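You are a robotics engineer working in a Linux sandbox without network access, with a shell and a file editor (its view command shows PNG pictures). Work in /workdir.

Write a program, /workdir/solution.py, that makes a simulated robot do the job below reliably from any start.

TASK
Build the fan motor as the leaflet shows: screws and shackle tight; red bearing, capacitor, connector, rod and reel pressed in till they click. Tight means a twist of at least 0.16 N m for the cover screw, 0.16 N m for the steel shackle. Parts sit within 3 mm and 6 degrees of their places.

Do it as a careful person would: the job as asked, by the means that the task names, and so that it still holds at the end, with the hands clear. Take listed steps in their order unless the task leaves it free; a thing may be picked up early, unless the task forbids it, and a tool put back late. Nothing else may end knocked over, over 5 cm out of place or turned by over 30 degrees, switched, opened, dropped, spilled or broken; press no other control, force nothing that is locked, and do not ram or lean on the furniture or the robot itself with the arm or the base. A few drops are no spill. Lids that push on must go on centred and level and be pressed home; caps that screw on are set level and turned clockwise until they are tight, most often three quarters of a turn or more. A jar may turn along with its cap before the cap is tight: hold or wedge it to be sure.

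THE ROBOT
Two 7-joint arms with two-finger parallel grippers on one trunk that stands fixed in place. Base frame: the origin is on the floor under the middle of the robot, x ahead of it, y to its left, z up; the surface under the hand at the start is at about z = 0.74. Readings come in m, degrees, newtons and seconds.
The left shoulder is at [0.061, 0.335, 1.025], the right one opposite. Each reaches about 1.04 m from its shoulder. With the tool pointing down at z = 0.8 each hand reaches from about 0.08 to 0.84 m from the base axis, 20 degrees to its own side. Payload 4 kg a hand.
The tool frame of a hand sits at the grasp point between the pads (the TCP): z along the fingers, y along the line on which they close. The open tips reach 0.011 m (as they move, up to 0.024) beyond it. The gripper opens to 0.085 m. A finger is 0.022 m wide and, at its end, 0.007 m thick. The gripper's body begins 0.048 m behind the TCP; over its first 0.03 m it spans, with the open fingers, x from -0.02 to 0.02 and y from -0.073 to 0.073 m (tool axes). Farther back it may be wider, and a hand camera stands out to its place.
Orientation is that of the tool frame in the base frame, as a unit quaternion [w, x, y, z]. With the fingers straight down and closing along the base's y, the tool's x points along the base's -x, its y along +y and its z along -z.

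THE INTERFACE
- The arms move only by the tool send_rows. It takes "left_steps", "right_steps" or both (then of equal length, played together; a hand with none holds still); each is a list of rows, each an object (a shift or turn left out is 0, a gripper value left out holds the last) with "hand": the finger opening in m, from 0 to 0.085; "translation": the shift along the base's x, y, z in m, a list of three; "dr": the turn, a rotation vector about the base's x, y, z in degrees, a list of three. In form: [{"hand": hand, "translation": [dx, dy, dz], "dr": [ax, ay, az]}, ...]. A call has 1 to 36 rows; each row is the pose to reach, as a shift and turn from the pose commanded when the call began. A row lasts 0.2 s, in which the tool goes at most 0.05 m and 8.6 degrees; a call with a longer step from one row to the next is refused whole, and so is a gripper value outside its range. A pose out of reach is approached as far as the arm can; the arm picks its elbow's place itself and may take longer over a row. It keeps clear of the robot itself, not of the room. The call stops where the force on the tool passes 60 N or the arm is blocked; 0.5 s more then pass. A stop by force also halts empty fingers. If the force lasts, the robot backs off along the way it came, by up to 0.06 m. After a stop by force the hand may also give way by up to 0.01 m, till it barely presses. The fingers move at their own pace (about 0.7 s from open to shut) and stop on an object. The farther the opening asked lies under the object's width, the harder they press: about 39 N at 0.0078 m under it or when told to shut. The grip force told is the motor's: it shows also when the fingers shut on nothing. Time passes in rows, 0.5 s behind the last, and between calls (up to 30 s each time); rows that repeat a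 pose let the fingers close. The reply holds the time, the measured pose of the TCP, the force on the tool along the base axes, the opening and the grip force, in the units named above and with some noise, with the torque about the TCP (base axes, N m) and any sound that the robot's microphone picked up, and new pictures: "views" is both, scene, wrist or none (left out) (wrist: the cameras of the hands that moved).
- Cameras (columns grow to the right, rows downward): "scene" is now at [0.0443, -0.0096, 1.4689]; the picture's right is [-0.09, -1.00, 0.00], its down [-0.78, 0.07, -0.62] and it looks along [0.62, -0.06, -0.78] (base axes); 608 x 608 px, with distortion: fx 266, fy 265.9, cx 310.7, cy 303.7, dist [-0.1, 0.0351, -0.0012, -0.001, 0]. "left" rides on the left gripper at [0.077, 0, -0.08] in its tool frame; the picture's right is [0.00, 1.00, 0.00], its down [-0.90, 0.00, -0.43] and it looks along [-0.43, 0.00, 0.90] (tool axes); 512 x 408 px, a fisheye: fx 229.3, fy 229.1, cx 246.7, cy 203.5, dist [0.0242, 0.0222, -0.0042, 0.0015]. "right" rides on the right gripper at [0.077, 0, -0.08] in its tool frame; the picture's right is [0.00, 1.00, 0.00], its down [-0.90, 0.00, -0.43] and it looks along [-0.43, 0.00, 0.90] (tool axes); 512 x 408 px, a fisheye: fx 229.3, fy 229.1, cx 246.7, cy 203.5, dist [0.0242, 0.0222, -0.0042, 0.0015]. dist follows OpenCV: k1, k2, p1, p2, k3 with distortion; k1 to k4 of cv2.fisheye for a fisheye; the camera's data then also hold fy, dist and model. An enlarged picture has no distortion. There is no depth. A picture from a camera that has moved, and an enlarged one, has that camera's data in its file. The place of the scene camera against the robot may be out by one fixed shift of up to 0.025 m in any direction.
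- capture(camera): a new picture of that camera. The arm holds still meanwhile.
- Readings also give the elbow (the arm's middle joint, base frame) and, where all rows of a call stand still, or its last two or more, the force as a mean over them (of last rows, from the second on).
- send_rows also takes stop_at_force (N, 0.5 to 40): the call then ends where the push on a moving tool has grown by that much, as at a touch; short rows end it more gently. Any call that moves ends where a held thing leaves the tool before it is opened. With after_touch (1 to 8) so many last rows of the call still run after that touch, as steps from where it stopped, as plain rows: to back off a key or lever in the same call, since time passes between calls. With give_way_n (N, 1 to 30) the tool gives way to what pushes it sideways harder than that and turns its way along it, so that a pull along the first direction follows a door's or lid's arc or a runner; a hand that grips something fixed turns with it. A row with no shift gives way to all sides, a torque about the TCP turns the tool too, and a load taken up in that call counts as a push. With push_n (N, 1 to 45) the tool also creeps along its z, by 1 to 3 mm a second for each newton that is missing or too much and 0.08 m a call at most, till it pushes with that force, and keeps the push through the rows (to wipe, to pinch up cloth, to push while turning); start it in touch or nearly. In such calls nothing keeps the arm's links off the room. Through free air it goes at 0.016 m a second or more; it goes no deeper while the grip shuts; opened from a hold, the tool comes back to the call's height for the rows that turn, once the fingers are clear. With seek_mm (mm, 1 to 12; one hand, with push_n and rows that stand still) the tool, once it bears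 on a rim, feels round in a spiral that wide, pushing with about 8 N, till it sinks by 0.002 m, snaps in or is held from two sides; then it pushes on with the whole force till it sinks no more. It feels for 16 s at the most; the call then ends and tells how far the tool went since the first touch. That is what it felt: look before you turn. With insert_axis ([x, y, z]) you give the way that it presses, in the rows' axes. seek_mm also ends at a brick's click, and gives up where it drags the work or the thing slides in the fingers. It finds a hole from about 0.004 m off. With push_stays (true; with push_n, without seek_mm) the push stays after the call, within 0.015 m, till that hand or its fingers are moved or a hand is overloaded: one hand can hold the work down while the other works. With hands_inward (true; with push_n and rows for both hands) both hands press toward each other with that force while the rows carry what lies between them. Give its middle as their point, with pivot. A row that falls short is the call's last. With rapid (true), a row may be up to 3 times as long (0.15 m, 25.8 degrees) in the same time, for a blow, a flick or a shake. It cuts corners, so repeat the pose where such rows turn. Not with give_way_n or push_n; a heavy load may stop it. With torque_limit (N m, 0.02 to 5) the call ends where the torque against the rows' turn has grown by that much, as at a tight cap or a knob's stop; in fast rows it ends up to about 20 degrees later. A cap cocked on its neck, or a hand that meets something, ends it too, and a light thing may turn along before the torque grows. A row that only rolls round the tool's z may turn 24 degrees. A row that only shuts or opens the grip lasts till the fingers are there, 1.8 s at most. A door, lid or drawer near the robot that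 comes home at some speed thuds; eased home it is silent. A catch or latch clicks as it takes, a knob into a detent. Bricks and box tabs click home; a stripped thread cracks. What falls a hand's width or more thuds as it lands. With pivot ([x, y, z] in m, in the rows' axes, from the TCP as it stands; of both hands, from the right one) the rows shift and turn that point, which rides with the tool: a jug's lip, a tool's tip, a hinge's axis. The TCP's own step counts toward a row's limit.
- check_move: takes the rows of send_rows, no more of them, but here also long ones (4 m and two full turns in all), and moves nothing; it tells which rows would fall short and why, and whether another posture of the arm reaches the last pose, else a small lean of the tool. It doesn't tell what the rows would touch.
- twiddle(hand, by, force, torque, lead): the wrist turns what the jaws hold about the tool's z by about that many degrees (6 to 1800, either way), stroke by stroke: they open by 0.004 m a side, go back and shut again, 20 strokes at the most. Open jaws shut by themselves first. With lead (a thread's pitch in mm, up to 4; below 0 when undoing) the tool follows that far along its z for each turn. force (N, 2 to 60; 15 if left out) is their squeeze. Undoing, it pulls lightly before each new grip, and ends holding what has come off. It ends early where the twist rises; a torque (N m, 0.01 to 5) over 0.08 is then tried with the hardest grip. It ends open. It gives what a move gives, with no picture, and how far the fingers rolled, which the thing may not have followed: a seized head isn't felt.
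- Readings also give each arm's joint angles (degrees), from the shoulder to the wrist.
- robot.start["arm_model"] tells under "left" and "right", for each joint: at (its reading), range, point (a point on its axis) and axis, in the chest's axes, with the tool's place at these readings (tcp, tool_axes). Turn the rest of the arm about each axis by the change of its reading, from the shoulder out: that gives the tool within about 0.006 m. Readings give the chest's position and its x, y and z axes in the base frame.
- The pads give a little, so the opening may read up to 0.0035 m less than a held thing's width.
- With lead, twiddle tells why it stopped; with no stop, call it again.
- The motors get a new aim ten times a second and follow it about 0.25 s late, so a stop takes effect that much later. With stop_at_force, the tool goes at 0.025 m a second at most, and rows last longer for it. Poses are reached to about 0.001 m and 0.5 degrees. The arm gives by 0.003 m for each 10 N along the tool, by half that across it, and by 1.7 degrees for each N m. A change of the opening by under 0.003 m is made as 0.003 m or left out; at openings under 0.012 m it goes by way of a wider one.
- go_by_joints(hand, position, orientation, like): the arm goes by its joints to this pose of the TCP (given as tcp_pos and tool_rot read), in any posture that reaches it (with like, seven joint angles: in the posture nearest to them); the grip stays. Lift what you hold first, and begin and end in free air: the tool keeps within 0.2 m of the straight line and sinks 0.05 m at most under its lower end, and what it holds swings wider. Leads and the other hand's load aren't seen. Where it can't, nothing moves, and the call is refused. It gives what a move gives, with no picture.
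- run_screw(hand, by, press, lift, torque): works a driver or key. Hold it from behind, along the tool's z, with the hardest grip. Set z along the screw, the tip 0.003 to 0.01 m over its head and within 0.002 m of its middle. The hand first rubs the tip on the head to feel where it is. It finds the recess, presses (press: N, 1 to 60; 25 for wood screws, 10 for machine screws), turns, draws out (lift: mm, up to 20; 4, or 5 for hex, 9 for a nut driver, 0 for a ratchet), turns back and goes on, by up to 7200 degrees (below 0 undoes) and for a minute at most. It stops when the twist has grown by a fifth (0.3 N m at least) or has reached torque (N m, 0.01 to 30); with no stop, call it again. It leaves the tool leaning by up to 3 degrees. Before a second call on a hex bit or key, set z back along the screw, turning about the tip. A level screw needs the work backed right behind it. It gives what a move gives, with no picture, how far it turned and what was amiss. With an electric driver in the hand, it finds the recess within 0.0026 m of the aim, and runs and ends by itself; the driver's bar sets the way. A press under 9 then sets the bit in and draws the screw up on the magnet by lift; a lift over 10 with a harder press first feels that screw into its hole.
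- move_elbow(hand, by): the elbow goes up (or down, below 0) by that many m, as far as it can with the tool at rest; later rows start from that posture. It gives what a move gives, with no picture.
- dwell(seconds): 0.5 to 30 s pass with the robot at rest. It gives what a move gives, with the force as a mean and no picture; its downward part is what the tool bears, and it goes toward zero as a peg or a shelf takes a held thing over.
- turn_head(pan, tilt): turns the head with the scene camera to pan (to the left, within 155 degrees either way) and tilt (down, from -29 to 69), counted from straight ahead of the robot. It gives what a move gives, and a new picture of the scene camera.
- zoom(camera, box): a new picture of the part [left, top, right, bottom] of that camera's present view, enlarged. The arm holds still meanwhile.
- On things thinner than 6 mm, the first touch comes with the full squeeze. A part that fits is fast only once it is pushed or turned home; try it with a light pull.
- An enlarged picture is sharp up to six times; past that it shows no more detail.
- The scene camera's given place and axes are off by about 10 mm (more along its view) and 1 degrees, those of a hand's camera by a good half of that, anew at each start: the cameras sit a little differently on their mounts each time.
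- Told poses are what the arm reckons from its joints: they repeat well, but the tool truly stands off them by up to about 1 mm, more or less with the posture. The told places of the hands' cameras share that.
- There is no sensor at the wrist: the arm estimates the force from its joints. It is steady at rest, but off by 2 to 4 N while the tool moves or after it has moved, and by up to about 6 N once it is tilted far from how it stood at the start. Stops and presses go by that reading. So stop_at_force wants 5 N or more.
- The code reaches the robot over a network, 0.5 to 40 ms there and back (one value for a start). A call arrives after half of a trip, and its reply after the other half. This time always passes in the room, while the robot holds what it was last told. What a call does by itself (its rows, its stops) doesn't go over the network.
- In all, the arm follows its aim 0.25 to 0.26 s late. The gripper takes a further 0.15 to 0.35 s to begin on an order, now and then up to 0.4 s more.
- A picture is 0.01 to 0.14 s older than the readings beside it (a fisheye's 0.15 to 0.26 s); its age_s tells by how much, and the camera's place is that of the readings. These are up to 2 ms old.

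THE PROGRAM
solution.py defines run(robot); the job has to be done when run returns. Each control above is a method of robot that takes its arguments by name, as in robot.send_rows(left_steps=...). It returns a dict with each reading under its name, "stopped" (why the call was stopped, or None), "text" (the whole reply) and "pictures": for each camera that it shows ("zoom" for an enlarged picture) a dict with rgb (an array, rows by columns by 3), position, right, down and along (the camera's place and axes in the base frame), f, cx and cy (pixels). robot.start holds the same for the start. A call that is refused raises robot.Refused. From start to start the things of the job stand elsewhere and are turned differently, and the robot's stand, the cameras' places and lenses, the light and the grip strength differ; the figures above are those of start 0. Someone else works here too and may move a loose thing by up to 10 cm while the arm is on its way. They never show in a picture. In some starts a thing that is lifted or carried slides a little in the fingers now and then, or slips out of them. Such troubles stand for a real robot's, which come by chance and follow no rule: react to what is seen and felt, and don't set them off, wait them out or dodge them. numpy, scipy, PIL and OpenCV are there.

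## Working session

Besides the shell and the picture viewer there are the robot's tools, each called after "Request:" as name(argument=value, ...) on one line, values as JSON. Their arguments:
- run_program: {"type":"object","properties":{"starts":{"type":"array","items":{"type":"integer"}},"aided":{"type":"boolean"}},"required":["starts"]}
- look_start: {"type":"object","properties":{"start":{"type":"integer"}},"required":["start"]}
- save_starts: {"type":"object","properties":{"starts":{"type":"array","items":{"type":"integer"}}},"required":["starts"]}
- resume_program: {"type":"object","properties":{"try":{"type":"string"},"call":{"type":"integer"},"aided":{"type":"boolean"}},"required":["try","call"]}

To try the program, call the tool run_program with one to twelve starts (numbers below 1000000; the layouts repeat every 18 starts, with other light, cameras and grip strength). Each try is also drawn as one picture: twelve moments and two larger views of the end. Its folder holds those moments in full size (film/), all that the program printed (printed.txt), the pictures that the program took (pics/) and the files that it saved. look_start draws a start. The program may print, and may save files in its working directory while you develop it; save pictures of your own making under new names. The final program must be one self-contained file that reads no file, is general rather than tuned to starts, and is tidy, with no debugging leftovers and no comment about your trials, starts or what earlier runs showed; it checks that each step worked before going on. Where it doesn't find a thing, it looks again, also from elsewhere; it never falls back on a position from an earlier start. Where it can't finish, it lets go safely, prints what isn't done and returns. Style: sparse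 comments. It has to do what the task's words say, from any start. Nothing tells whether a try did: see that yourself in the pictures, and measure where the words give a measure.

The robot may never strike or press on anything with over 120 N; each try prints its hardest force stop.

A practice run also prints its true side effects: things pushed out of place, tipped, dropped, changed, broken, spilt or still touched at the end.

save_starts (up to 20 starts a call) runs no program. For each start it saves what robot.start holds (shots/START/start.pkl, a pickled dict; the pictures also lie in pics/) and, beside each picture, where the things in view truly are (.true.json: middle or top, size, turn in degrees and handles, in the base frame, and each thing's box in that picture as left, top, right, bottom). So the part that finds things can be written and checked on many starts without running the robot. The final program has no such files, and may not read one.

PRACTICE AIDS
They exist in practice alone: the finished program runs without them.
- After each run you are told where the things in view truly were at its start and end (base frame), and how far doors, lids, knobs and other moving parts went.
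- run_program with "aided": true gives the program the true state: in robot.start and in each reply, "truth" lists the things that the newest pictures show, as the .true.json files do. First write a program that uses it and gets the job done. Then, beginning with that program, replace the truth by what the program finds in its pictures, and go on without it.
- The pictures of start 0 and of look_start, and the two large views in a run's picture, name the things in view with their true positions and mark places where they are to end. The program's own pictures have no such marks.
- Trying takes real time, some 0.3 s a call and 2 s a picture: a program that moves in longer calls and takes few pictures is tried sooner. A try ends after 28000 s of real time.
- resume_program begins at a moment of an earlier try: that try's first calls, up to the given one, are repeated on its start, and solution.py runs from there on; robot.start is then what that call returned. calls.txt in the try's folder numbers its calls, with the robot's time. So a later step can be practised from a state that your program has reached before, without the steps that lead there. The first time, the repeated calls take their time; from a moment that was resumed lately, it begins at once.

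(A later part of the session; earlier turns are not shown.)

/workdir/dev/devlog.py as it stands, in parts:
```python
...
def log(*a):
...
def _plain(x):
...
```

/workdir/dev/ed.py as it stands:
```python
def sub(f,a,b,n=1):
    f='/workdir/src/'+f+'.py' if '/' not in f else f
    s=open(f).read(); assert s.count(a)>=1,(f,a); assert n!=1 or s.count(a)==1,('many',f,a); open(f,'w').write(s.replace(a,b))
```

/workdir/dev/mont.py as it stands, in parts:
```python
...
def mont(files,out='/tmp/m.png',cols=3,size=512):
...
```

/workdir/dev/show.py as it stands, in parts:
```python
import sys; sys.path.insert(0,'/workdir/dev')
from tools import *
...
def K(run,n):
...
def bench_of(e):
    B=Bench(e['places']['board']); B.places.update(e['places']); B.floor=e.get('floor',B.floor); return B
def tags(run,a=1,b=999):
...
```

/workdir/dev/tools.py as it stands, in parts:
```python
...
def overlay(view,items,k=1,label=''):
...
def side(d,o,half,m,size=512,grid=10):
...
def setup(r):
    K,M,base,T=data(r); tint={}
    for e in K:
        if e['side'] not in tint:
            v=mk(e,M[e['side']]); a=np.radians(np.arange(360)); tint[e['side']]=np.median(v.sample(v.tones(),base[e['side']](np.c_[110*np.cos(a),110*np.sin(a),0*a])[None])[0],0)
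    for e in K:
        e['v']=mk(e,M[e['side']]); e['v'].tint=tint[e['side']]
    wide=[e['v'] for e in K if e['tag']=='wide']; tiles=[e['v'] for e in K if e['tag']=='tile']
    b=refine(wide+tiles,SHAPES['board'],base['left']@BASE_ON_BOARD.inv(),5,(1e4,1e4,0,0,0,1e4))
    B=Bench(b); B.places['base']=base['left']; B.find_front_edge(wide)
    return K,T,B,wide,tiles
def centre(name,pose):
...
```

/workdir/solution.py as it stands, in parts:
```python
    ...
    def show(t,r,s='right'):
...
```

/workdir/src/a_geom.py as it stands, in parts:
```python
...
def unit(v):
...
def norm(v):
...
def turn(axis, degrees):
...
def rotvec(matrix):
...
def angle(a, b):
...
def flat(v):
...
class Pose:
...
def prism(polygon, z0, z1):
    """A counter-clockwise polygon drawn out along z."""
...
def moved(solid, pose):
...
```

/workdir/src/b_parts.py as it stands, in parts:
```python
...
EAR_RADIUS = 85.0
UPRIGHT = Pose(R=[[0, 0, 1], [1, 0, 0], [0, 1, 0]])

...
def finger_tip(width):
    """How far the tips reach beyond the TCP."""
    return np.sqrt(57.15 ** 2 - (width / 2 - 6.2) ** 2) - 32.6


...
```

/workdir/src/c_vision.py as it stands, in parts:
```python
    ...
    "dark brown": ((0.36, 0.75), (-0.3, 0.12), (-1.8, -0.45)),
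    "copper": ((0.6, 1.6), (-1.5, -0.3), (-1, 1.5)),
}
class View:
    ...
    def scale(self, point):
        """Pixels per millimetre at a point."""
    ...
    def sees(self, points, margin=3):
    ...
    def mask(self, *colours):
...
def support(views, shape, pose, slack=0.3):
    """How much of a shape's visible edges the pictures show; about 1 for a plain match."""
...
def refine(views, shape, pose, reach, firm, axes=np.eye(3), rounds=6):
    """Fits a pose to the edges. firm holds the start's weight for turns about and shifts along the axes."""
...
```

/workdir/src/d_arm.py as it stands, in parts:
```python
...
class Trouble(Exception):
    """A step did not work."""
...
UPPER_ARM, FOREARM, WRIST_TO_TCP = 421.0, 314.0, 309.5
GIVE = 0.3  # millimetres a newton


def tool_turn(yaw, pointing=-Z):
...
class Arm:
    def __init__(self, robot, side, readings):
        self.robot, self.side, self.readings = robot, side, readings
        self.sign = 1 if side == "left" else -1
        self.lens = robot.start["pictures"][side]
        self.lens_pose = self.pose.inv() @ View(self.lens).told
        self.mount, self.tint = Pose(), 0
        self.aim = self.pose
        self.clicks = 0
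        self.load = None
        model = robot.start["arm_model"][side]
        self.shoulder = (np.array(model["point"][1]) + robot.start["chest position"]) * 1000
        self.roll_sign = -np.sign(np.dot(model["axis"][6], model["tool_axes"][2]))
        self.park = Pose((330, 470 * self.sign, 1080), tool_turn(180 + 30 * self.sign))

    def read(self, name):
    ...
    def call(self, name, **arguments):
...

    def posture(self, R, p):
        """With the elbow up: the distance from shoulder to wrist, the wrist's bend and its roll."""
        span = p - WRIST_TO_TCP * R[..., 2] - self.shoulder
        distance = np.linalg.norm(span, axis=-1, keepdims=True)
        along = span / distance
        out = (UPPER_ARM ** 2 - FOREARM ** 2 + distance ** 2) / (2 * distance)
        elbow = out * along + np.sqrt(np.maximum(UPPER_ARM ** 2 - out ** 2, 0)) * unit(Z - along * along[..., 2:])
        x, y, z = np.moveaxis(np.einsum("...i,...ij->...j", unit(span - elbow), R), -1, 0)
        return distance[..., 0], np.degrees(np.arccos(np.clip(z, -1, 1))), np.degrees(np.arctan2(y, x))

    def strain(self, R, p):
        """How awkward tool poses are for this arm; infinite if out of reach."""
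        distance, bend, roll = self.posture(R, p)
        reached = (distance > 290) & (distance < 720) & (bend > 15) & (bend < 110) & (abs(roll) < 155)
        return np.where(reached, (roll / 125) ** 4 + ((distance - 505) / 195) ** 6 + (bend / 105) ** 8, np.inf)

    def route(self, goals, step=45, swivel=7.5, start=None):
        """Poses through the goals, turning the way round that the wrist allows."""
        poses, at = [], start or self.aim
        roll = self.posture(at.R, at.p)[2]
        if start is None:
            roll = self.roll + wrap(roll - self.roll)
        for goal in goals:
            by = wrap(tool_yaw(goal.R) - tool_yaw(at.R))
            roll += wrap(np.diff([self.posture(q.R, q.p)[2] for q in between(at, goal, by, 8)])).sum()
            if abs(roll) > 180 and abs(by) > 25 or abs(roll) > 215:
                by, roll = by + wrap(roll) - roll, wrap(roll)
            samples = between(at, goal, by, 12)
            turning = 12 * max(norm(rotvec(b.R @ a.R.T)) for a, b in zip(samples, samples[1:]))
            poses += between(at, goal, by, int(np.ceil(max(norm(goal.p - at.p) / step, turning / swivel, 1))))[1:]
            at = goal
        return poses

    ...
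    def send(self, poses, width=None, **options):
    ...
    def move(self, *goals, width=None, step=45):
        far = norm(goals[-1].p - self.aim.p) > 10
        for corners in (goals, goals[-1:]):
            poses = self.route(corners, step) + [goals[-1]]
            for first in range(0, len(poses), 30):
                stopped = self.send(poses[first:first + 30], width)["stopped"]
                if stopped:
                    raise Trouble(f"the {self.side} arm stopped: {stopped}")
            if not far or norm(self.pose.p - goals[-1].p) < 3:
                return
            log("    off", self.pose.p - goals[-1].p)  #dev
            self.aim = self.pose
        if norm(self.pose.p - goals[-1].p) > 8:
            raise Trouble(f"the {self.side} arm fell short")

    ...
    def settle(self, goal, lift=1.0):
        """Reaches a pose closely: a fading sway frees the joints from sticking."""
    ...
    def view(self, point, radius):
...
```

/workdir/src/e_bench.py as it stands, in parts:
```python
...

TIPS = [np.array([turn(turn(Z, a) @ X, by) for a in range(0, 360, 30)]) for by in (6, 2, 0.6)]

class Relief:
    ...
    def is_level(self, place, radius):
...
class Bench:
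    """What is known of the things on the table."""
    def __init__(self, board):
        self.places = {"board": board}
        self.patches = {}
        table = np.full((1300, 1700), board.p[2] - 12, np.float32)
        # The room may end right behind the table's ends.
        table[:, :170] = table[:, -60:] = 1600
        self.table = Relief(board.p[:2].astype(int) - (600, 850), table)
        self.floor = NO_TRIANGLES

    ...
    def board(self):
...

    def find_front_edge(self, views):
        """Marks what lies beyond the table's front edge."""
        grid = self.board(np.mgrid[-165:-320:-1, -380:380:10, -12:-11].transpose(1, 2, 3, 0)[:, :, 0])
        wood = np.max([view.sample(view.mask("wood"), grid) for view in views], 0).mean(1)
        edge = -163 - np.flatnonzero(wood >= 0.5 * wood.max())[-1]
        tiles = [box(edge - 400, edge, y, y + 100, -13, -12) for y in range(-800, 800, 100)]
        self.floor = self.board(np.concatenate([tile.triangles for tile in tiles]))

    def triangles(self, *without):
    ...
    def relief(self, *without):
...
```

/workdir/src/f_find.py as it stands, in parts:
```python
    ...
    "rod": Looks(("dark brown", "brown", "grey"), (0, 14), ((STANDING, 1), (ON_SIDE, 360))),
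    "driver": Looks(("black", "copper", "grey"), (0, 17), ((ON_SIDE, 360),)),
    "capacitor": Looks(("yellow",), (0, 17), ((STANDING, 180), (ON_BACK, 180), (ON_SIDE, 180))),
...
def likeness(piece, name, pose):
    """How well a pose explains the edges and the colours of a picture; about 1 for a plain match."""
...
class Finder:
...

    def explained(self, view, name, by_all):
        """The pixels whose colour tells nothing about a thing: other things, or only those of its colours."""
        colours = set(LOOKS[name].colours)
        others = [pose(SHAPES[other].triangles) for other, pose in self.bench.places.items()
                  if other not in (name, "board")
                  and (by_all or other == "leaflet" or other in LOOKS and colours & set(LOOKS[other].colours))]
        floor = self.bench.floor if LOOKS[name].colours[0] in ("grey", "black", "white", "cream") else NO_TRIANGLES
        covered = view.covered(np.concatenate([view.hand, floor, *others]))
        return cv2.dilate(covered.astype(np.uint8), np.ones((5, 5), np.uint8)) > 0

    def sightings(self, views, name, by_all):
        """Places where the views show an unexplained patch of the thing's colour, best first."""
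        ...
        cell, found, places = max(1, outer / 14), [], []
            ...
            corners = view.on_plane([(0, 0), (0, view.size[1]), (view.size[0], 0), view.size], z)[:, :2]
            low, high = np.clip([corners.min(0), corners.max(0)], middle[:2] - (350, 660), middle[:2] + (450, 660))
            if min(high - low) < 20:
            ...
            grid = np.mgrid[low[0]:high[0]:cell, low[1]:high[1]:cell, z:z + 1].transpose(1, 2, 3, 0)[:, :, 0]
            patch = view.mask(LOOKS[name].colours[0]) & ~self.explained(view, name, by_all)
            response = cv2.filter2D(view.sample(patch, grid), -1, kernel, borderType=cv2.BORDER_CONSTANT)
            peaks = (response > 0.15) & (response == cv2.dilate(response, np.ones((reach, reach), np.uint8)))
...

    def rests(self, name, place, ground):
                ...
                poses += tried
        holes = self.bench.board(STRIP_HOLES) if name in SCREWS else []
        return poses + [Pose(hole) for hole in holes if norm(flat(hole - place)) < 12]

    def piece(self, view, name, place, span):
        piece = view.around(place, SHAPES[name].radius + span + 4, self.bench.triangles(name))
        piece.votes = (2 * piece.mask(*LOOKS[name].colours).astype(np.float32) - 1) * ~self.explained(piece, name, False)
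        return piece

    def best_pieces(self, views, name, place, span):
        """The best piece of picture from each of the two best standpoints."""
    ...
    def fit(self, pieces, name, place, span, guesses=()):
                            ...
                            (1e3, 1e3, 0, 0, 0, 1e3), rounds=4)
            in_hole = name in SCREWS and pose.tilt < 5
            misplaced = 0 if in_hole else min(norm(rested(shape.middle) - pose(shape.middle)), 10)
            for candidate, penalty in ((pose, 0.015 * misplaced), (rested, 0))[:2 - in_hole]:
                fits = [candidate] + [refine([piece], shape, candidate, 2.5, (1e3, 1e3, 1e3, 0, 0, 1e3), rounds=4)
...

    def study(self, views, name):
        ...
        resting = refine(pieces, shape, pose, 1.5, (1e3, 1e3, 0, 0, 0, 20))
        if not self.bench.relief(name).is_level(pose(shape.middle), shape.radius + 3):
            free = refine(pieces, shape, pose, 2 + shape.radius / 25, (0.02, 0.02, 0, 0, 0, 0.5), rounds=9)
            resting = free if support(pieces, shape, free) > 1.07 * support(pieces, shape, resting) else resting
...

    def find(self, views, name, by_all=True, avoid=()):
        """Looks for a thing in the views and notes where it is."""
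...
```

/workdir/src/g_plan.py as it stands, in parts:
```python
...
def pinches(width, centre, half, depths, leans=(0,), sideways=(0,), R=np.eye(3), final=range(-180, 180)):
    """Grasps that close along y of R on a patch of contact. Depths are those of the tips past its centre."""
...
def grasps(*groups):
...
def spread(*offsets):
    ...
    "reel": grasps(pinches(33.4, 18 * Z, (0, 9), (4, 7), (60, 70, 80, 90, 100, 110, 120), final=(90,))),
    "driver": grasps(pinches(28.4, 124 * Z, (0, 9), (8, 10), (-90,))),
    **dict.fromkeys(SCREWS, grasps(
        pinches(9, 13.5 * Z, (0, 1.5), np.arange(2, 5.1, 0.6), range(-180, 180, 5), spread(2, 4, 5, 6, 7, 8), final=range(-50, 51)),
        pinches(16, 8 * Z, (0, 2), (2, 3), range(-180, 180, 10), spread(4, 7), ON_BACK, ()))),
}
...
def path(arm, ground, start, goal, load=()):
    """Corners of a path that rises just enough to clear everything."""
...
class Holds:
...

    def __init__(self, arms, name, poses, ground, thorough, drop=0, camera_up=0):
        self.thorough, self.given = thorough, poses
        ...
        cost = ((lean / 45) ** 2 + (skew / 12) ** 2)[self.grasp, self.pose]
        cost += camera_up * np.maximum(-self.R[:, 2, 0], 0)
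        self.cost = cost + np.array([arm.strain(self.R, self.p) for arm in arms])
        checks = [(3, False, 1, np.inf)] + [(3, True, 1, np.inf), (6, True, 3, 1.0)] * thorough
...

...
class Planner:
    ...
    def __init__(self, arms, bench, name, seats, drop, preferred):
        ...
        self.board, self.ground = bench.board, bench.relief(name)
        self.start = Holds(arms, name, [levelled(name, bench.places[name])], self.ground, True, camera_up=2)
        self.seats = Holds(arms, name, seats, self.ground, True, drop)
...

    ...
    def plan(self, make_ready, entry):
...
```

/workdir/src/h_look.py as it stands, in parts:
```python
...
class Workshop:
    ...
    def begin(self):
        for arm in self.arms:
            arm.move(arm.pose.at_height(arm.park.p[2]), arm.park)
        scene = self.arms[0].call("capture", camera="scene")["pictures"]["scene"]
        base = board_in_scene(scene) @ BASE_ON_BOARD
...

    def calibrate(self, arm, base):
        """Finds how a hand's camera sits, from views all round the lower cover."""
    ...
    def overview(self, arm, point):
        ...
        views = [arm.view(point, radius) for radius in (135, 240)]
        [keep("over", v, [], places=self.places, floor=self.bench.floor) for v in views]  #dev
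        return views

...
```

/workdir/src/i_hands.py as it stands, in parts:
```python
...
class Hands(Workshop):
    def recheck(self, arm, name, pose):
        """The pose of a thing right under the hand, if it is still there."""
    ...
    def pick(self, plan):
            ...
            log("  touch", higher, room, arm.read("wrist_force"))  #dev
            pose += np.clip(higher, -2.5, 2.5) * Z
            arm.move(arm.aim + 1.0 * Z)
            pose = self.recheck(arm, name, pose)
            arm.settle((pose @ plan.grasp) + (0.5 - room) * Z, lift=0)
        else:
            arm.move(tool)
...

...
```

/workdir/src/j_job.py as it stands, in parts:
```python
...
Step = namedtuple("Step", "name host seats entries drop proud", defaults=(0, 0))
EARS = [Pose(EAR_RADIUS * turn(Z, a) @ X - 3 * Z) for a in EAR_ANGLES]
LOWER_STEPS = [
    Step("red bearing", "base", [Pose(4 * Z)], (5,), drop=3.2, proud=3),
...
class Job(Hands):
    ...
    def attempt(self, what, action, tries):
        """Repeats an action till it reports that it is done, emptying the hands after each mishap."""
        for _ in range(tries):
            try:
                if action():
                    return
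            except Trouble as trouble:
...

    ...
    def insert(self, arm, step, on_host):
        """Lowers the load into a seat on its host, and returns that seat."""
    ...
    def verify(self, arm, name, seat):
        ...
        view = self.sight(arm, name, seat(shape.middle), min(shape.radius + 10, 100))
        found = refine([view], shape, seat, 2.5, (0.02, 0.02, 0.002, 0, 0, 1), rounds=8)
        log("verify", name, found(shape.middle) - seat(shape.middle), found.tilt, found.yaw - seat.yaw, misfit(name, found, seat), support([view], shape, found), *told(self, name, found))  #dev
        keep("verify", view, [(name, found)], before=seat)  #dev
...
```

```bash
cd /workdir; python3 - <<'E'
import sys; sys.path.insert(0,'dev')
from ed import sub
sub('b_parts',"** 2) - 32.6","** 2) - 33.3")
sub('c_vision','''    "copper": ((0.6''','''    "orange": ((0.53, 0.95), (-0.45, -0.06), (0.1, 1.3)),
    "copper": ((0.6''')
sub('f_find','''Looks(("black", "copper", "grey"), (0, 17)''','''Looks(("orange", "grey"), (0, 12)''')
sub('f_find','''        floor = self.bench.floor if LOOKS[name].colours[0] in ("grey", "black", "white", "cream") else NO_TRIANGLES
        covered = view.covered(np.concatenate([view.hand, floor, *others]))''','''        covered = view.covered(np.concatenate([view.hand, self.bench.floor, *others]))''')
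sub('f_find',"middle[:2] - (350, 660), middle[:2] + (450, 660))","middle[:2] - (350, 590), middle[:2] + (450, 590))")
sub('f_find','''        holes = self.bench.board(STRIP_HOLES) if name in SCREWS else []
        return poses + [Pose(hole) for hole in holes if norm(flat(hole - place)) < 12]
''','''        for hole in self.holes(name, place, 12):
            poses += [Pose(hole)] + [Pose(hole + Z, turn(Z, yaw) @ turn(Y, by)) for by in (24, 42) for yaw in range(0, 360, 30)]
        return poses

    def holes(self, name, place, reach):
        """Where the foot of a screw would be in the holes near a place."""
        holes = list(self.bench.board(STRIP_HOLES))
        if "cover" in self.bench.places:
            holes += [self.bench.places["cover"](ear.p) for ear in EARS]
        return [hole for hole in holes if name in SCREWS and norm(flat(hole - place)) < reach]

    def in_hole(self, name, pose):
        return pose.tilt < 50 and bool(self.holes(name, pose.p, 4))
''')
sub('f_find',"            in_hole = name in SCREWS and pose.tilt < 5\n            misplaced = 0 if in_hole else min(norm(rested(shape.middle) - pose(shape.middle)), 10)\n",
"            in_hole = self.in_hole(name, pose)\n            misplaced = pose.tilt / 8 if in_hole else min(norm(rested(shape.middle) - pose(shape.middle)), 10)\n")
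sub('f_find','''        if not self.bench.relief(name).is_level(pose(shape.middle), shape.radius + 3):
''','''        level = self.bench.relief(name).is_level(pose(shape.middle), shape.radius + 3)
        if not level and not (pose.tilt < 5 and self.in_hole(name, pose)):
''')
sub('j_job','''EARS = [Pose(EAR_RADIUS * turn(Z, a) @ X - 3 * Z) for a in EAR_ANGLES]
''','')
sub('b_parts','''UPRIGHT = Pose(''','''EARS = [Pose(EAR_RADIUS * turn(Z, a) @ X - 3 * Z) for a in EAR_ANGLES]  # loose screws on the upper cover
UPRIGHT = Pose(''')
# arms
sub('d_arm','''    def posture(self, R, p):
        """With the elbow up: the distance from shoulder to wrist, the wrist's bend and its roll."""
        span = p - WRIST_TO_TCP * R[..., 2] - self.shoulder
        distance = np.linalg.norm(span, axis=-1, keepdims=True)
        along = span / distance
        out = (UPPER_ARM ** 2 - FOREARM ** 2 + distance ** 2) / (2 * distance)
        elbow = out * along + np.sqrt(np.maximum(UPPER_ARM ** 2 - out ** 2, 0)) * unit(Z - along * along[..., 2:])
        x, y, z = np.moveaxis(np.einsum("...i,...ij->...j", unit(span - elbow), R), -1, 0)
        return distance[..., 0], np.degrees(np.arccos(np.clip(z, -1, 1))), np.degrees(np.arctan2(y, x))

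    def strain(self, R, p):
        """How awkward tool poses are for this arm; infinite if out of reach."""
        distance, bend, roll = self.posture(R, p)
        reached = (distance > 290) & (distance < 720) & (bend > 15) & (bend < 110) & (abs(roll) < 155)
        return np.where(reached, (roll / 125) ** 4 + ((distance - 505) / 195) ** 6 + (bend / 105) ** 8, np.inf)
''','''    def posture(self, R, p):
        """The arm with its elbow up, for poses of the tool."""
        wrist = p - WRIST_TO_TCP * R[..., 2]
        distance = np.linalg.norm(wrist - self.shoulder, axis=-1, keepdims=True)
        along = (wrist - self.shoulder) / distance
        out = (UPPER_ARM ** 2 - FOREARM ** 2 + distance ** 2) / (2 * distance)
        up = np.sqrt(np.maximum(UPPER_ARM ** 2 - out ** 2, 0)) * unit(Z - along * along[..., 2:])
        elbow = self.shoulder + out * along + up
        x, y, z = np.moveaxis(np.einsum("...i,...ij->...j", unit(wrist - elbow), R), -1, 0)
        return Posture(elbow, wrist, distance[..., 0], np.degrees(np.arccos(np.clip(z, -1, 1))), np.degrees(np.arctan2(y, x)))

    def strain(self, R, p):
        """How awkward tool poses are for this arm; infinite if out of reach."""
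        _, wrist, distance, bend, roll = self.posture(R, p)
        reached = (distance > 262) & (distance < 720) & (bend > 15) & (bend < 110) & (abs(roll) < 155)
        reached &= self.sign * wrist[..., 1] < self.room
        return np.where(reached, (roll / 125) ** 4 + ((distance - 490) / 210) ** 6 + (bend / 105) ** 8, np.inf)

    def raise_elbow(self):
        """The elbow drifts sideways as the hand turns; on top it is clear of the room."""
        if norm(self.read("elbow") * 1000 - self.posture(self.pose.R, self.pose.p).elbow) > 55:
            self.call("move_elbow", hand=self.side, by=0.3)
''')
sub('d_arm',"self.posture(at.R, at.p)[2]","self.posture(at.R, at.p).roll")
sub('d_arm',"self.posture(q.R, q.p)[2]","self.posture(q.R, q.p).roll")
sub('d_arm','''GIVE = 0.3  # millimetres a newton
''','''GIVE = 0.3  # millimetres a newton
Posture = namedtuple("Posture", "elbow wrist distance bend roll")
''')
sub('d_arm','''        self.park = Pose((330, 470 * self.sign''','''        self.room = 450
        self.park = Pose((330, 450 * self.sign''')
sub('d_arm','''            for first in range(0, len(poses), 30):
                stopped = self.send(poses[first:first + 30], width)["stopped"]
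                if stopped:
                    raise Trouble(f"the {self.side} arm stopped: {stopped}")
''','''            drift = np.cumsum([angle(a.R[:, 2], b.R[:, 2]) / 27 + norm(rotvec(b.R @ a.R.T)) / 150 + 1 / 32
                               for a, b in zip([self.aim] + poses, poses)])
            for _, stage in itertools.groupby(zip(drift.astype(int), poses), key=lambda pair: pair[0]):
                stopped = self.send([pose for _, pose in stage], width)["stopped"]
                if stopped:
                    raise Trouble(f"the {self.side} arm stopped: {stopped}")
                if drift[-1] > 0.6:
                    self.raise_elbow()
''')
sub('e_bench','''        # The room may end right behind the table's ends.
        table[:, :170] = table[:, -60:] = 1600
''','''        table[:, :850 + ROOM[1]] = table[:, 850 + ROOM[0]:] = 1600
''')
sub('e_bench','''TIPS = [''','''ROOM = (790, -680)  # how far to the left and to the right of the board's middle the walls may begin
TIPS = [''')
sub('h_look','''        for arm in self.arms:
            base = self.calibrate(arm, base)
        self.bench''','''        first = self.calibrate(self.arms[0], base)
        second = self.calibrate(self.arms[1], first)
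        base = Pose((first.p + second.p) / 2, turn(Z, (first.yaw + second.yaw) / 2))
        for arm, wall in zip(self.arms, ROOM):
            arm.room = arm.sign * (base.p[1] + wall) - 130
        self.bench''')
# grasps
sub('g_plan','''grasps(pinches(28.4, 124 * Z, (0, 9), (8, 10), (-90,))),''','''grasps(*(pinches(28.4, 124 * Z, (0, 9), (4, 6, 8, 10), (-90,), R=turn(Z, a)) for a in spread(11))),''')
sub('g_plan','''        pinches(16, 8 * Z, (0, 2)''','''        pinches(4.8, 5 * Z, (0, 4), (1.8, 2.6), (-110, -100, -90, 90, 100, 110), spread(2, 4, 6, 8), final=()),
        pinches(16, 8 * Z, (0, 2)''')
sub('g_plan','''        cost += camera_up * np.maximum(-self.R[:, 2, 0], 0)
''','''        if watched:
            steepness = self.R[:, 2] @ (0.6, 0, -0.8)
            cost += np.where(steepness > 0.42, 3 * np.maximum(0.8 - steepness, 0), np.inf)
''')
sub('g_plan',"drop=0, camera_up=0):","drop=0, watched=False):")
sub('g_plan',"True, camera_up=2)","True, watched=True)")
sub('i_hands','''            pose += np.clip(higher, -2.5, 2.5) * Z
            arm.move(arm.aim + 1.0 * Z)
            pose = self.recheck(arm, name, pose)
            arm.settle((pose @ plan.grasp) + (0.5 - room) * Z, lift=0)
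''','''            arm.move(arm.aim + 1.0 * Z)
            pose = self.recheck(arm, name, pose)
            arm.settle(pose @ plan.grasp + (np.clip(higher, -2.5, 2.5) + 0.5 - room) * Z, lift=0)
''')
sub('j_job','''        found = refine([view], shape, seat, 2.5, (0.02, 0.02, 0.002, 0, 0, 1), rounds=8)
''','''        tilting = 1e3 if name in SCREWS else 0.02
        found = refine([view], shape, seat, 2.5, (tilting, tilting, 0.002, 0, 0, 1), rounds=8)
''')
sub('j_job','''        for _ in range(tries):
            try:
''','''        for _ in range(tries):
            checkpoint(self, what)  #dev
            try:
''')
E
cat >> dev/devlog.py <<'E'
def checkpoint(job,what):
    d=dict(places=job.places,floor=job.bench.floor,table=(job.bench.table.corner,),board0=job.bench.table.heights[600,850],
        job={k:v for k,v in vars(job).items() if k not in('arms','bench','finder','places')},state=_STATE,
        arms=[{k:(tuple(v) if k=='load' and v else {a:(np.zeros(b.shape[:2]+(0,)) if a=='rgb' else b) for a,b in v.items()} if k=='lens' else v) for k,v in vars(a).items() if k not in('robot','readings')} for a in job.arms],
        readings={k:v for k,v in job.arms[0].readings.items() if k.startswith(('left','right'))})
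    pickle.dump(_plain(d),open(f"s{_STATE['calls']:04d}.pkl",'wb')); log('==',what)
_log_call=log_call
def log_call(arm,name,arguments,reply):
    _log_call(arm,name,arguments,reply)
    if name not in('zoom','check_move','capture'):
        with open('trace.txt','a') as f: print(_STATE['calls'],name[:5],arm.side[0],arm.pose.p.round(1),(arm.pose.R[:,2]*10).round(),(arm.read('elbow')*1000).round(),arm.read('joint angles').round(),arm.read('wrist_force'),round(arm.width,1),file=f)
E
cat > dev/resume.py <<'E'
def _unplain(x):
    if isinstance(x,(tuple,list)) and len(x)==3 and isinstance(x[0],str) and x[0]=='P': return Pose(x[1],x[2])
    if isinstance(x,dict): return {k:_unplain(v) for k,v in x.items()}
    if isinstance(x,list): return [_unplain(v) for v in x]
    return x
def restore(job,d,robot=None):
    d=_unplain(d); readings=dict(d['readings']); job.arms=[]
    for a in d['arms']:
        arm=Arm.__new__(Arm); vars(arm).update(a,robot=robot,readings=readings); arm.load=arm.load and Load(*arm.load); job.arms.append(arm)
    vars(job).update(d['job']); job.bench=Bench(d['places']['board']); job.bench.places.update(d['places']); job.bench.floor=d['floor']
    job.finder,job.places=Finder(job.bench),job.bench.places
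    return d
if '_SAVED' in globals():
    import base64,zlib
    _mount=Job.mount; Job.mount=lambda self,step: step.name in self.mounted or _mount(self,step)
    _tighten=Job.tighten_screws; Job.tighten_screws=lambda self: not self.untight or _tighten(self)
    def _init(self,robot): self._robot=robot
    def _begin(self):
        robot=vars(self).pop('_robot'); _STATE.update(restore(self,pickle.loads(zlib.decompress(base64.b64decode(_SAVED))),robot)['state'])
    Job.__init__=_init; Job.begin=_begin
E
cat > dev/build.py <<'E'
import glob,sys,re,base64,zlib
mode=sys.argv[1] if len(sys.argv)>1 else 'dev'
parts=[open(f).read() for f in sorted(glob.glob('/workdir/src/*.py'))]
s='\n\n'.join(parts); extras=sys.argv[2:]
if mode=='final':
    s=''.join(l for l in s.splitlines(True) if not l.rstrip().endswith('#dev'))
else:
    s+='\n\n'+open('/workdir/dev/devlog.py').read()
    if mode=='resume':
        s+='\n_SAVED=%r\n'%base64.b64encode(zlib.compress(open(f'/workdir/runs/{extras[0]}/s{int(extras[1]):04d}.pkl','rb').read()))+open('/workdir/dev/resume.py').read(); extras=extras[2:]
    for extra in extras: s+='\n\n'+open(extra).read()
open('/workdir/solution.py','w').write(s); compile(s,'solution.py','exec'); print(len(s.splitlines()),'lines')
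E
cat > /tmp/d5.py <<'E'
import sys; sys.path.insert(0,'/workdir/dev')
from show import *
from multiprocessing import Pool
def one(run):
    V=[K(run,n)['v'] for n in range(2,22)]; e=K(run,21); B=bench_of(e); B.places['board']=refine(V,SHAPES['board'],B.board,5,(1e4,1e4,0,0,0,1e4)); B.find_front_edge(V); F=Finder(B); o=run
    for name in LOOKS:
        t=time.time(); s=F.find(V,name); q=B.places.get(name)
        o+=f' {name[:4]} {s:.2f}'+(f' {q and centre(name,q).round()} {time.time()-t:.0f}s' if name in SCREWS+('driver',) else '')
    return o
with Pool(2) as p: print('\n'.join(p.map(one,('029_start3','029_start2','029_start7','029_start10'))))
E
OMP_NUM_THREADS=1 python3 /tmp/d5.py
```

```text
029_start3 cove 1.01 stat 0.61 cano 0.70 ring 1.01 brac 0.96 rod 0.60 driv 0.39 [ 336. -365.  765.] 4s capa 0.78 conn 0.64 red  0.84 blue 0.95 spac 0.67 reel 0.66 shac 0.78 scre 0.67 [ 394. -300.  761.] 16s scre 0.47 [ 615. -129.  757.] 15s scre 0.42 [ 517. -490.  745.] 16s
029_start2 cove 1.04 stat 0.58 cano 0.83 ring 1.00 brac 0.98 rod 0.40 driv 0.41 [ 335. -214.  764.] 5s capa 0.78 conn 0.58 red  0.83 blue 1.00 spac 0.93 reel 0.65 shac 0.76 scre 0.52 [ 495. -321.  755.] 11s scre 0.46 [ 417. -172.  755.] 12s scre 0.41 [736. 287. 746.] 11s
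029_start7 cove 0.98 stat 0.61 cano 0.80 ring 0.96 brac 1.05 rod 0.59 driv 0.39 [ 337. -264.  765.] 5s capa 0.54 conn 0.63 red  0.94 blue 0.99 spac 0.65 reel 0.66 shac 0.76 scre 0.68 [ 396. -199.  761.] 13s scre 0.62 [ 396. -235.  761.] 13s scre 0.36 None 13s
029_start10 cove 1.02 stat 0.63 cano 0.80 ring 0.93 brac 1.06 rod 0.57 driv 0.40 [ 386. -215.  766.] 5s capa 0.77 conn 0.51 red  0.92 blue 0.93 spac 1.00 reel 0.66 shac 0.79 scre 0.67 [ 444. -150.  761.] 18s scre 0.66 [ 443. -185.  761.] 18s scre 0.47 [388. -64. 757.] 18s
```

```bash
cd /workdir; cat > /tmp/d6.py <<'E'
import sys; sys.path.insert(0,'/workdir/dev')
from show import *
ims=[]
for run,items in (('029_start3',[('driver',(336,-365,765)),('screw 1',(614,-130,755)),('screw 1',(519,-491,743))]),('029_start2',[('rod',(584,-65,821)),('screw 1',(736,287,746)),('screw 1',(316,48,756)),('screw 1',(418,-174,756))]),('029_start7',[('screw 1',(296,-360,743))])):
    V=[K(run,n)['v'] for n in range(2,22)]; e=K(run,22); B=bench_of(e); B.find_front_edge(V); F=Finder(B)
    for n in SCREWS: B.places.pop(n,None)
    for name,c in items:
        c=np.array(c,float); B.places.pop(name,None); S=SHAPES[name]; span=6+.3*S.radius
        sg=F.sightings(V,name,True); rank=[i for i,p in enumerate(sg) if norm(flat(p-c))<span]
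        P=F.best_pieces(V,name,c,span); s,q=F.fit(P,name,c,span)
        print(run,name,c,rank,len(sg),'%.2f'%s,[('%.2f %.2f %.1f'%(likeness(p,name,q),support([p],S,q,.4),p.scale(c))) for p in P])
        for p in P[:2]: ims+=[cv2.resize(p.rgb,None,fx=200/max(p.size),fy=200/max(p.size),interpolation=cv2.INTER_CUBIC),overlay(p,[(S,q)],200/max(p.size)),((p.votes[...,None]+1)*127*np.ones(3)).astype(np.uint8)]
        if len(P)==1: ims+=[np.zeros((9,9,3),np.uint8)]*3
mont(ims,cols=6,size=170)
E
OMP_NUM_THREADS=1 python3 /tmp/d6.py
```

```text
029_start3 driver [ 336. -365.  765.] [0] 4 0.38 ['0.39 0.10 1.7', '0.36 0.13 0.7']
029_start3 screw 1 [ 614. -130.  755.] [2] 460 0.47 ['0.49 0.32 1.8', '0.34 0.07 0.7']
029_start3 screw 1 [ 519. -491.  743.] [5] 460 0.41 ['0.44 0.19 1.5', '0.35 0.13 0.9']
029_start2 rod [584. -65. 821.] [1] 14 0.54 ['0.54 0.35 1.0', '0.47 0.22 0.9']
029_start2 screw 1 [736. 287. 746.] [11] 418 0.41 ['0.44 0.33 1.0', '0.33 0.13 0.9']
029_start2 screw 1 [316.  48. 756.] [3, 29] 418 0.41 ['0.41 0.27 1.5', '0.38 0.20 1.4']
029_start2 screw 1 [ 418. -174.  756.] [2] 418 0.46 ['0.48 0.33 1.8', '0.30 0.12 1.4']
029_start7 screw 1 [ 296. -360.  743.] [67] 408 0.36 ['0.32 0.15 1.4', '0.26 0.06 0.8']
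```

View /tmp/m.png

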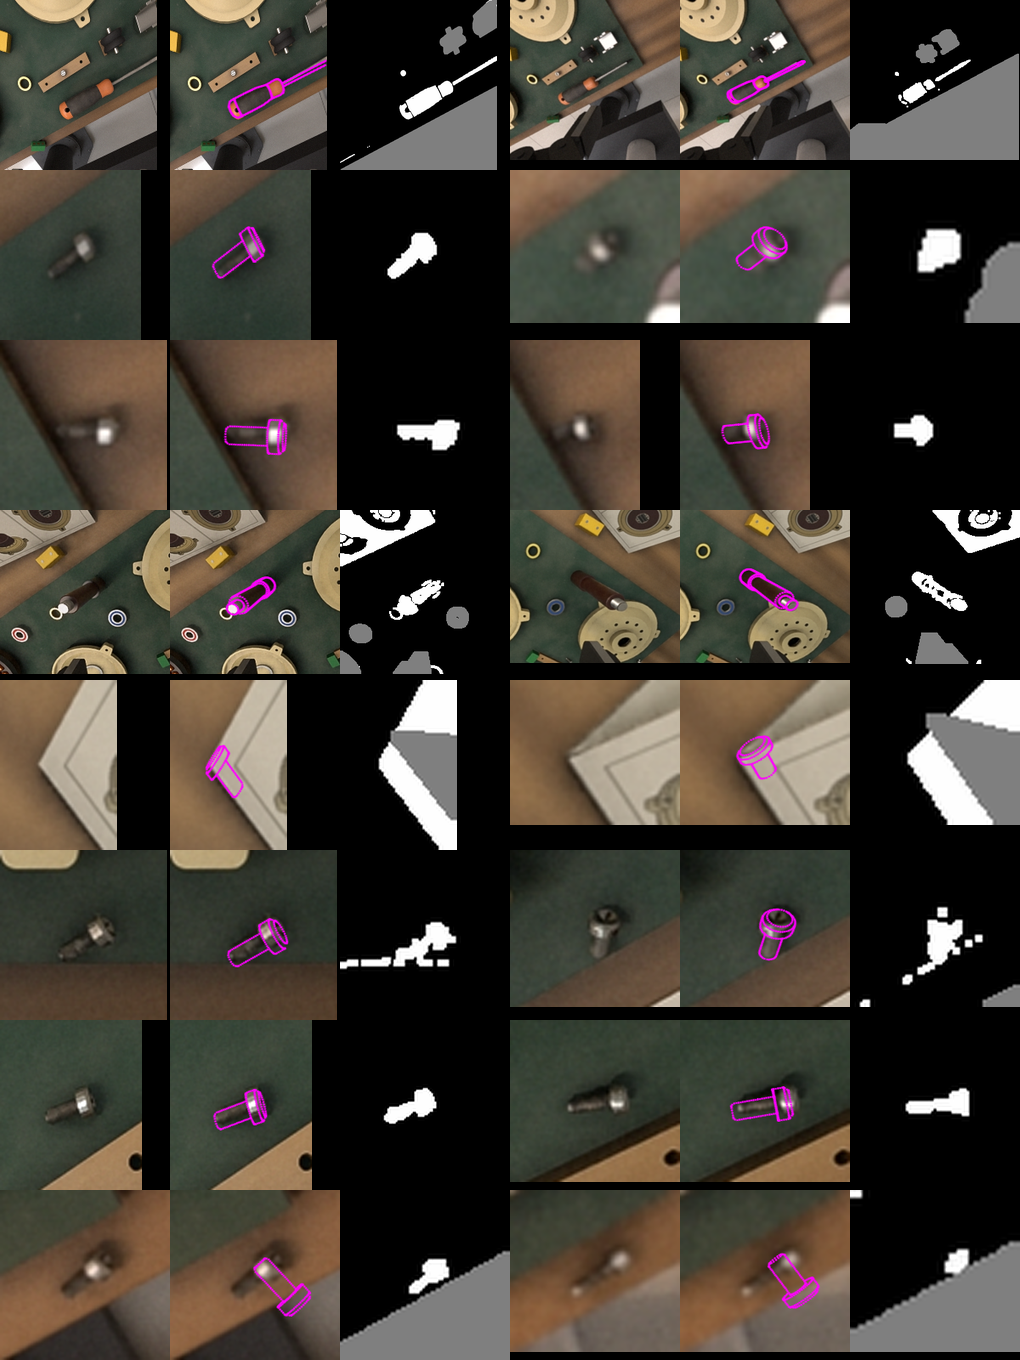

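```bash
cd /workdir; python3 - <<'E'
import sys; sys.path.insert(0,'dev')
from ed import sub
sub('f_find','''    def explained(self, view, name, by_all):
        """The pixels whose colour tells nothing about a thing: other things, or only those of its colours."""
        colours = set(LOOKS[name].colours)
        others = [pose(SHAPES[other].triangles) for other, pose in self.bench.places.items()
                  if other not in (name, "board")
                  and (by_all or other == "leaflet" or other in LOOKS and colours & set(LOOKS[other].colours))]
        covered = view.covered(np.concatenate([view.hand, self.bench.floor, *others]))
        return cv2.dilate(covered.astype(np.uint8), np.ones((5, 5), np.uint8)) > 0
''','''    def votes(self, view, name, colours, by_all):
        """1 where a picture has the colours, -1 where not, and 0 on other things, or only on those of like colours."""
        alike = set(LOOKS[name].colours)
        others = [pose(SHAPES[other].triangles) for other, pose in self.bench.places.items()
                  if other not in (name, "board") and (by_all or other in LOOKS and alike & set(LOOKS[other].colours))]
        explained, backdrop = (cv2.dilate(view.covered(triangles).astype(np.uint8), np.ones((size, size), np.uint8)) > 0
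                               for triangles, size in ((np.concatenate([view.hand, *others]), 5), (self.bench.backdrop, 3)))
        return (2 * (view.mask(*colours) & ~backdrop).astype(np.float32) - 1) * ~explained
''')
sub('f_find','''            patch = view.mask(LOOKS[name].colours[0]) & ~self.explained(view, name, by_all)
''','''            patch = self.votes(view, name, LOOKS[name].colours[:1], by_all) > 0
''')
sub('f_find','''        piece.votes = (2 * piece.mask(*LOOKS[name].colours).astype(np.float32) - 1) * ~self.explained(piece, name, False)
''','''        piece.votes = self.votes(piece, name, LOOKS[name].colours, False)
''')
sub('e_bench','''    def find_front_edge(self, views):
        """Marks what lies beyond the table's front edge."""
''','''    def find_backdrop(self, views):
        """Marks the leaflet and what lies beyond the table's front edge."""
        self.places["leaflet"] = refine(views, SHAPES["leaflet"], self.places["leaflet"], 16, (1e4, 1e4, 0, 0, 0, 1e4), rounds=9)
''')
sub('e_bench','''        edge = -163 - ''','''        edge = -165 - ''')
sub('e_bench','''        self.floor = self.board(np.concatenate([tile.triangles for tile in tiles]))
''','''        tent = moved(prism([(-280, 0), (4, 0), (-135, 275)], -216, 216), Pose(R=turn(Z, 180) @ turn(X, 90)))
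        self.backdrop = np.concatenate([self.board(tile.triangles) for tile in tiles] + [self.places["leaflet"](tent.triangles)])
''')
sub('e_bench','self.floor = NO','self.backdrop = NO')
sub('h_look','find_front_edge','find_backdrop')
sub('h_look','floor=self.bench.floor','floor=self.bench.backdrop')
sub('/workdir/dev/devlog.py','job.bench.floor','job.bench.backdrop')
sub('/workdir/dev/resume.py','job.bench.floor','job.bench.backdrop')
sub('/workdir/dev/show.py',"B.floor=e.get('floor',B.floor)","B.backdrop=e.get('floor',B.backdrop)")
sub('/workdir/dev/tools.py',"B.find_front_edge(wide)","B.places['leaflet']=b@Pose((228,0,-12)); B.find_backdrop(wide)")
E
cat > /tmp/d6.py <<'E'
import sys; sys.path.insert(0,'/workdir/dev')
from show import *
ims=[]
for run in ('029_start3','029_start2','029_start7','029_start10'):
    V=[K(run,n)['v'] for n in range(2,22)]; e=K(run,22); B=bench_of(e); l0=B.places['leaflet']; B.find_backdrop(V); F=Finder(B); l=B.places['leaflet']
    print(run,B.board.p,l.p-l0.p,l.yaw-l0.yaw)
    v=max(V,key=lambda v:v.sees(l(SHAPES['leaflet'].points)).sum()); im=overlay(v,[(SHAPES['leaflet'],l)]); im[v.covered(B.backdrop),2]=200; ims.append(im)
    for n in SCREWS+('driver',): B.places.pop(n,None)
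    F.find(V,'driver')
    sg=F.sightings(V,'screw 1',True); print(len(sg),' '.join(str((p-B.board.p)[:2].round().astype(int)) for p in sg[:22]))
mont(ims,cols=4,size=380)
E
OMP_NUM_THREADS=1 python3 /tmp/d6.py
```

```text
029_start3 [469.08 -89.68 753.19] [ -1.2 -11.9   0. ] 0.3606350287045199
196 [ -84 -204] [ -74 -210] [145 -43] [ -76 -202] [ -82 -217] [  50 -404] [-155    0] [212 114] [-159 -128] [ 328 -188] [ 320 -189] [-155  -27] [ 293 -241] [354 -87] [ 301 -218] [-156  -13] [294 188] [ 316 -241] [216 167] [198 102] [ 319 -227] [196 109]
029_start2 [467.52  60.12 751.66] [-14.34   2.91  -0.  ] -1.1206448169353536
281 [ 239 -122] [  27 -378] [ -51 -235] [-153  -15] [302 -10] [286 193] [325 -92] [-158   -7] [281 203] [ 291 -202] [ 199 -174] [270 230] [300 232] [ 221 -193] [338  76] [ 71 269] [ 208 -187] [300 162] [326 -45] [ 280 -222] [351 -82] [ 271 -236]
029_start7 [470.9   10.18 753.24] [-5.57  1.91  0.  ] -2.0287607324571306
386 [ -73 -202] [ -83 -237] [ -82 -201] [ -82 -252] [ -75 -246] [ -75 -210] [222 121] [ -82 -215] [281 -94] [350 163] [282 -73] [-121  391] [300 -15] [222 111] [310 -28] [356 298] [233   2] [210 258] [ 372 -126] [-131 -365] [268 169] [ 299 -149]
029_start10 [518.67  60.08 753.29] [-9.15  4.36 -0.  ] -1.8297200852378799
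439 [ -76 -238] [ -74 -210] [ -74 -247] [-129 -126] [ 237 -224] [ -75 -201] [ -84 -254] [ 238 -198] [245 145] [ 214 -253] [ 234 -244] [-59 394] [-133 -118] [ 321 -223] [ 204 -267] [260 109] [341 -70] [258 156] [219 -54] [ -84 -203] [ 212 -123] [218 -71]
```

View /tmp/m.png

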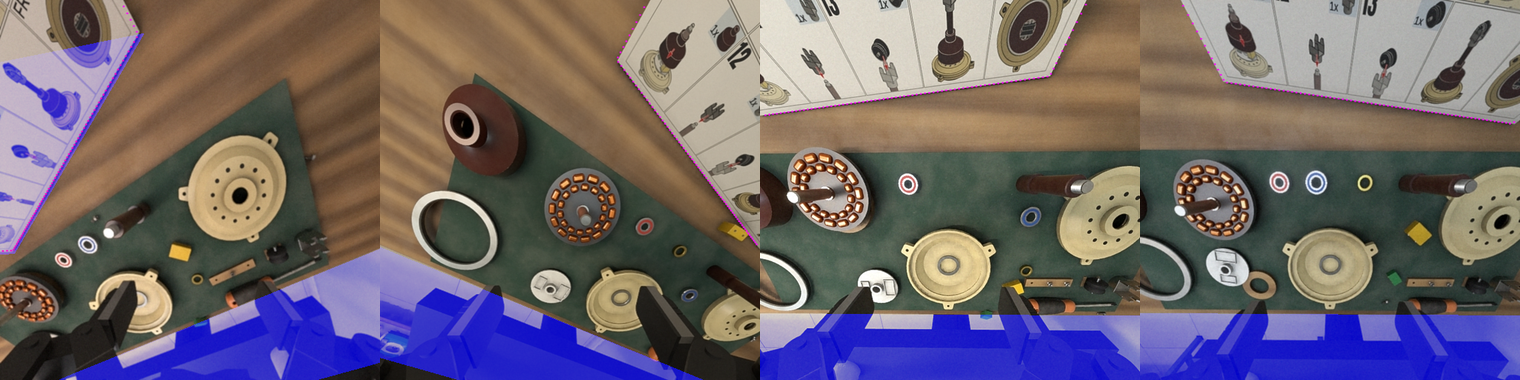

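```bash
cd /workdir; python3 - <<'E'
import sys; sys.path.insert(0,'dev')
from ed import sub
sub('a_geom','''def hidden(points''','''def split(triangles, times):
    for _ in range(times):
        middles = (triangles + np.roll(triangles, -1, 1)) / 2
        corners = np.stack([triangles, middles, np.roll(middles, 1, 1)], 2).reshape(-1, 3, 3)
        triangles = np.concatenate([corners, middles])
    return triangles


def hidden(points''')
sub('e_bench','''        tiles = [box(edge - 400, edge, y, y + 100, -13, -12) for y in range(-800, 800, 100)]
''','''        floor = box(edge - 400, edge, -800, 800, -13, -12)
''')
sub('e_bench','''np.concatenate([self.board(tile.triangles) for tile in tiles] + [self.places["leaflet"](tent.triangles)])''',
'''split(np.concatenate([self.board(floor.triangles), self.places["leaflet"](tent.triangles)]), 4)''')
E
OMP_NUM_THREADS=1 python3 /tmp/d6.py; sed -i 's/find_front_edge/find_backdrop/' /tmp/d5.py; OMP_NUM_THREADS=1 python3 /tmp/d5.py
```

```text
029_start3 [469.08 -89.68 753.19] [ -1.2 -11.9   0. ] 0.3606350287045199
50 [ -84 -204] [ -74 -210] [145 -43] [ -76 -202] [ -82 -217] [  50 -404] [-155    0] [-159 -128] [-155  -27] [-156  -13] [-160    8] [-134 -370] [-156 -139] [-134 -358] [-41 386] [-160   22] [-159  108] [156 192] [ 79 117] [115  65] [159  76] [-161   63]
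029_start2 [467.52  60.12 751.66] [-14.34   2.91  -0.  ] -1.1206448169353536
106 [  27 -378] [ -51 -235] [-153  -15] [-158   -7] [ 71 269] [-55 392] [-103  395] [-181  551] [-91 392] [-131 -355] [-179  484] [  5 388] [-179  583] [-181  533] [-93 199] [-181  340] [-158    6] [-179  456] [-179  562] [-83 199] [-158  119] [-156 -170]
029_start7 [470.9   10.18 753.24] [-5.57  1.91  0.  ] -2.0287607324571306
58 [ -73 -202] [ -83 -237] [ -82 -201] [ -82 -252] [ -75 -246] [ -75 -210] [ -82 -215] [-121  391] [-131 -365] [-159 -375] [-169 -374] [ -75 -224] [-157    7] [-52 192] [-157  -24] [-157  -11] [-155 -167] [-133 -357] [-161 -350] [-132 -346] [-96 430] [-69 203]
029_start10 [518.67  60.08 753.29] [-9.15  4.36 -0.  ] -1.8297200852378799
39 [ -76 -238] [ -74 -210] [ -74 -247] [-129 -126] [ -75 -201] [ -84 -254] [-59 394] [-133 -118] [ -84 -203] [ -82 -217] [-88 393] [-48 412] [-132 -355] [-133 -371] [116  80] [158 195] [-156 -172] [-15 403] [160 210] [-159   15] [ -5 392] [-157  -14]
029_start3 cove 1.01 stat 0.61 cano 0.70 ring 1.01 brac 0.96 rod 0.60 driv 0.39 [ 338. -365.  765.] 4s capa 0.78 conn 0.59 red  0.84 blue 0.95 spac 0.67 reel 0.66 shac 0.78 scre 0.67 [ 394. -300.  761.] 4s scre 0.47 [ 615. -129.  757.] 5s scre 0.42 [ 517. -490.  745.] 5s
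029_start2 cove 1.04 stat 0.58 cano 0.83 ring 1.00 brac 0.98 rod 0.56 driv 0.41 [ 335. -214.  764.] 5s capa 0.74 conn 0.58 red  0.83 blue 1.00 spac 0.93 reel 0.65 shac 0.76 scre 0.52 [ 495. -321.  755.] 5s scre 0.46 [ 417. -172.  755.] 5s scre 0.40 [314.  48. 755.] 5s
029_start7 cove 0.98 stat 0.61 cano 0.80 ring 0.96 brac 1.05 rod 0.59 driv 0.39 [ 337. -264.  765.] 4s capa 0.54 conn 0.37 red  0.94 blue 0.99 spac 0.65 reel 0.66 shac 0.76 scre 0.68 [ 396. -199.  761.] 5s scre 0.62 [ 396. -235.  761.] 6s scre 0.36 None 6s
029_start10 cove 1.02 stat 0.63 cano 0.80 ring 0.93 brac 1.06 rod 0.57 driv 0.40 [ 386. -215.  766.] 5s capa 0.77 conn 0.51 red  0.92 blue 0.93 spac 1.00 reel 0.66 shac 0.79 scre 0.67 [ 444. -150.  761.] 5s scre 0.66 [ 443. -185.  761.] 5s scre 0.52 [634. 142. 765.] 6s
```

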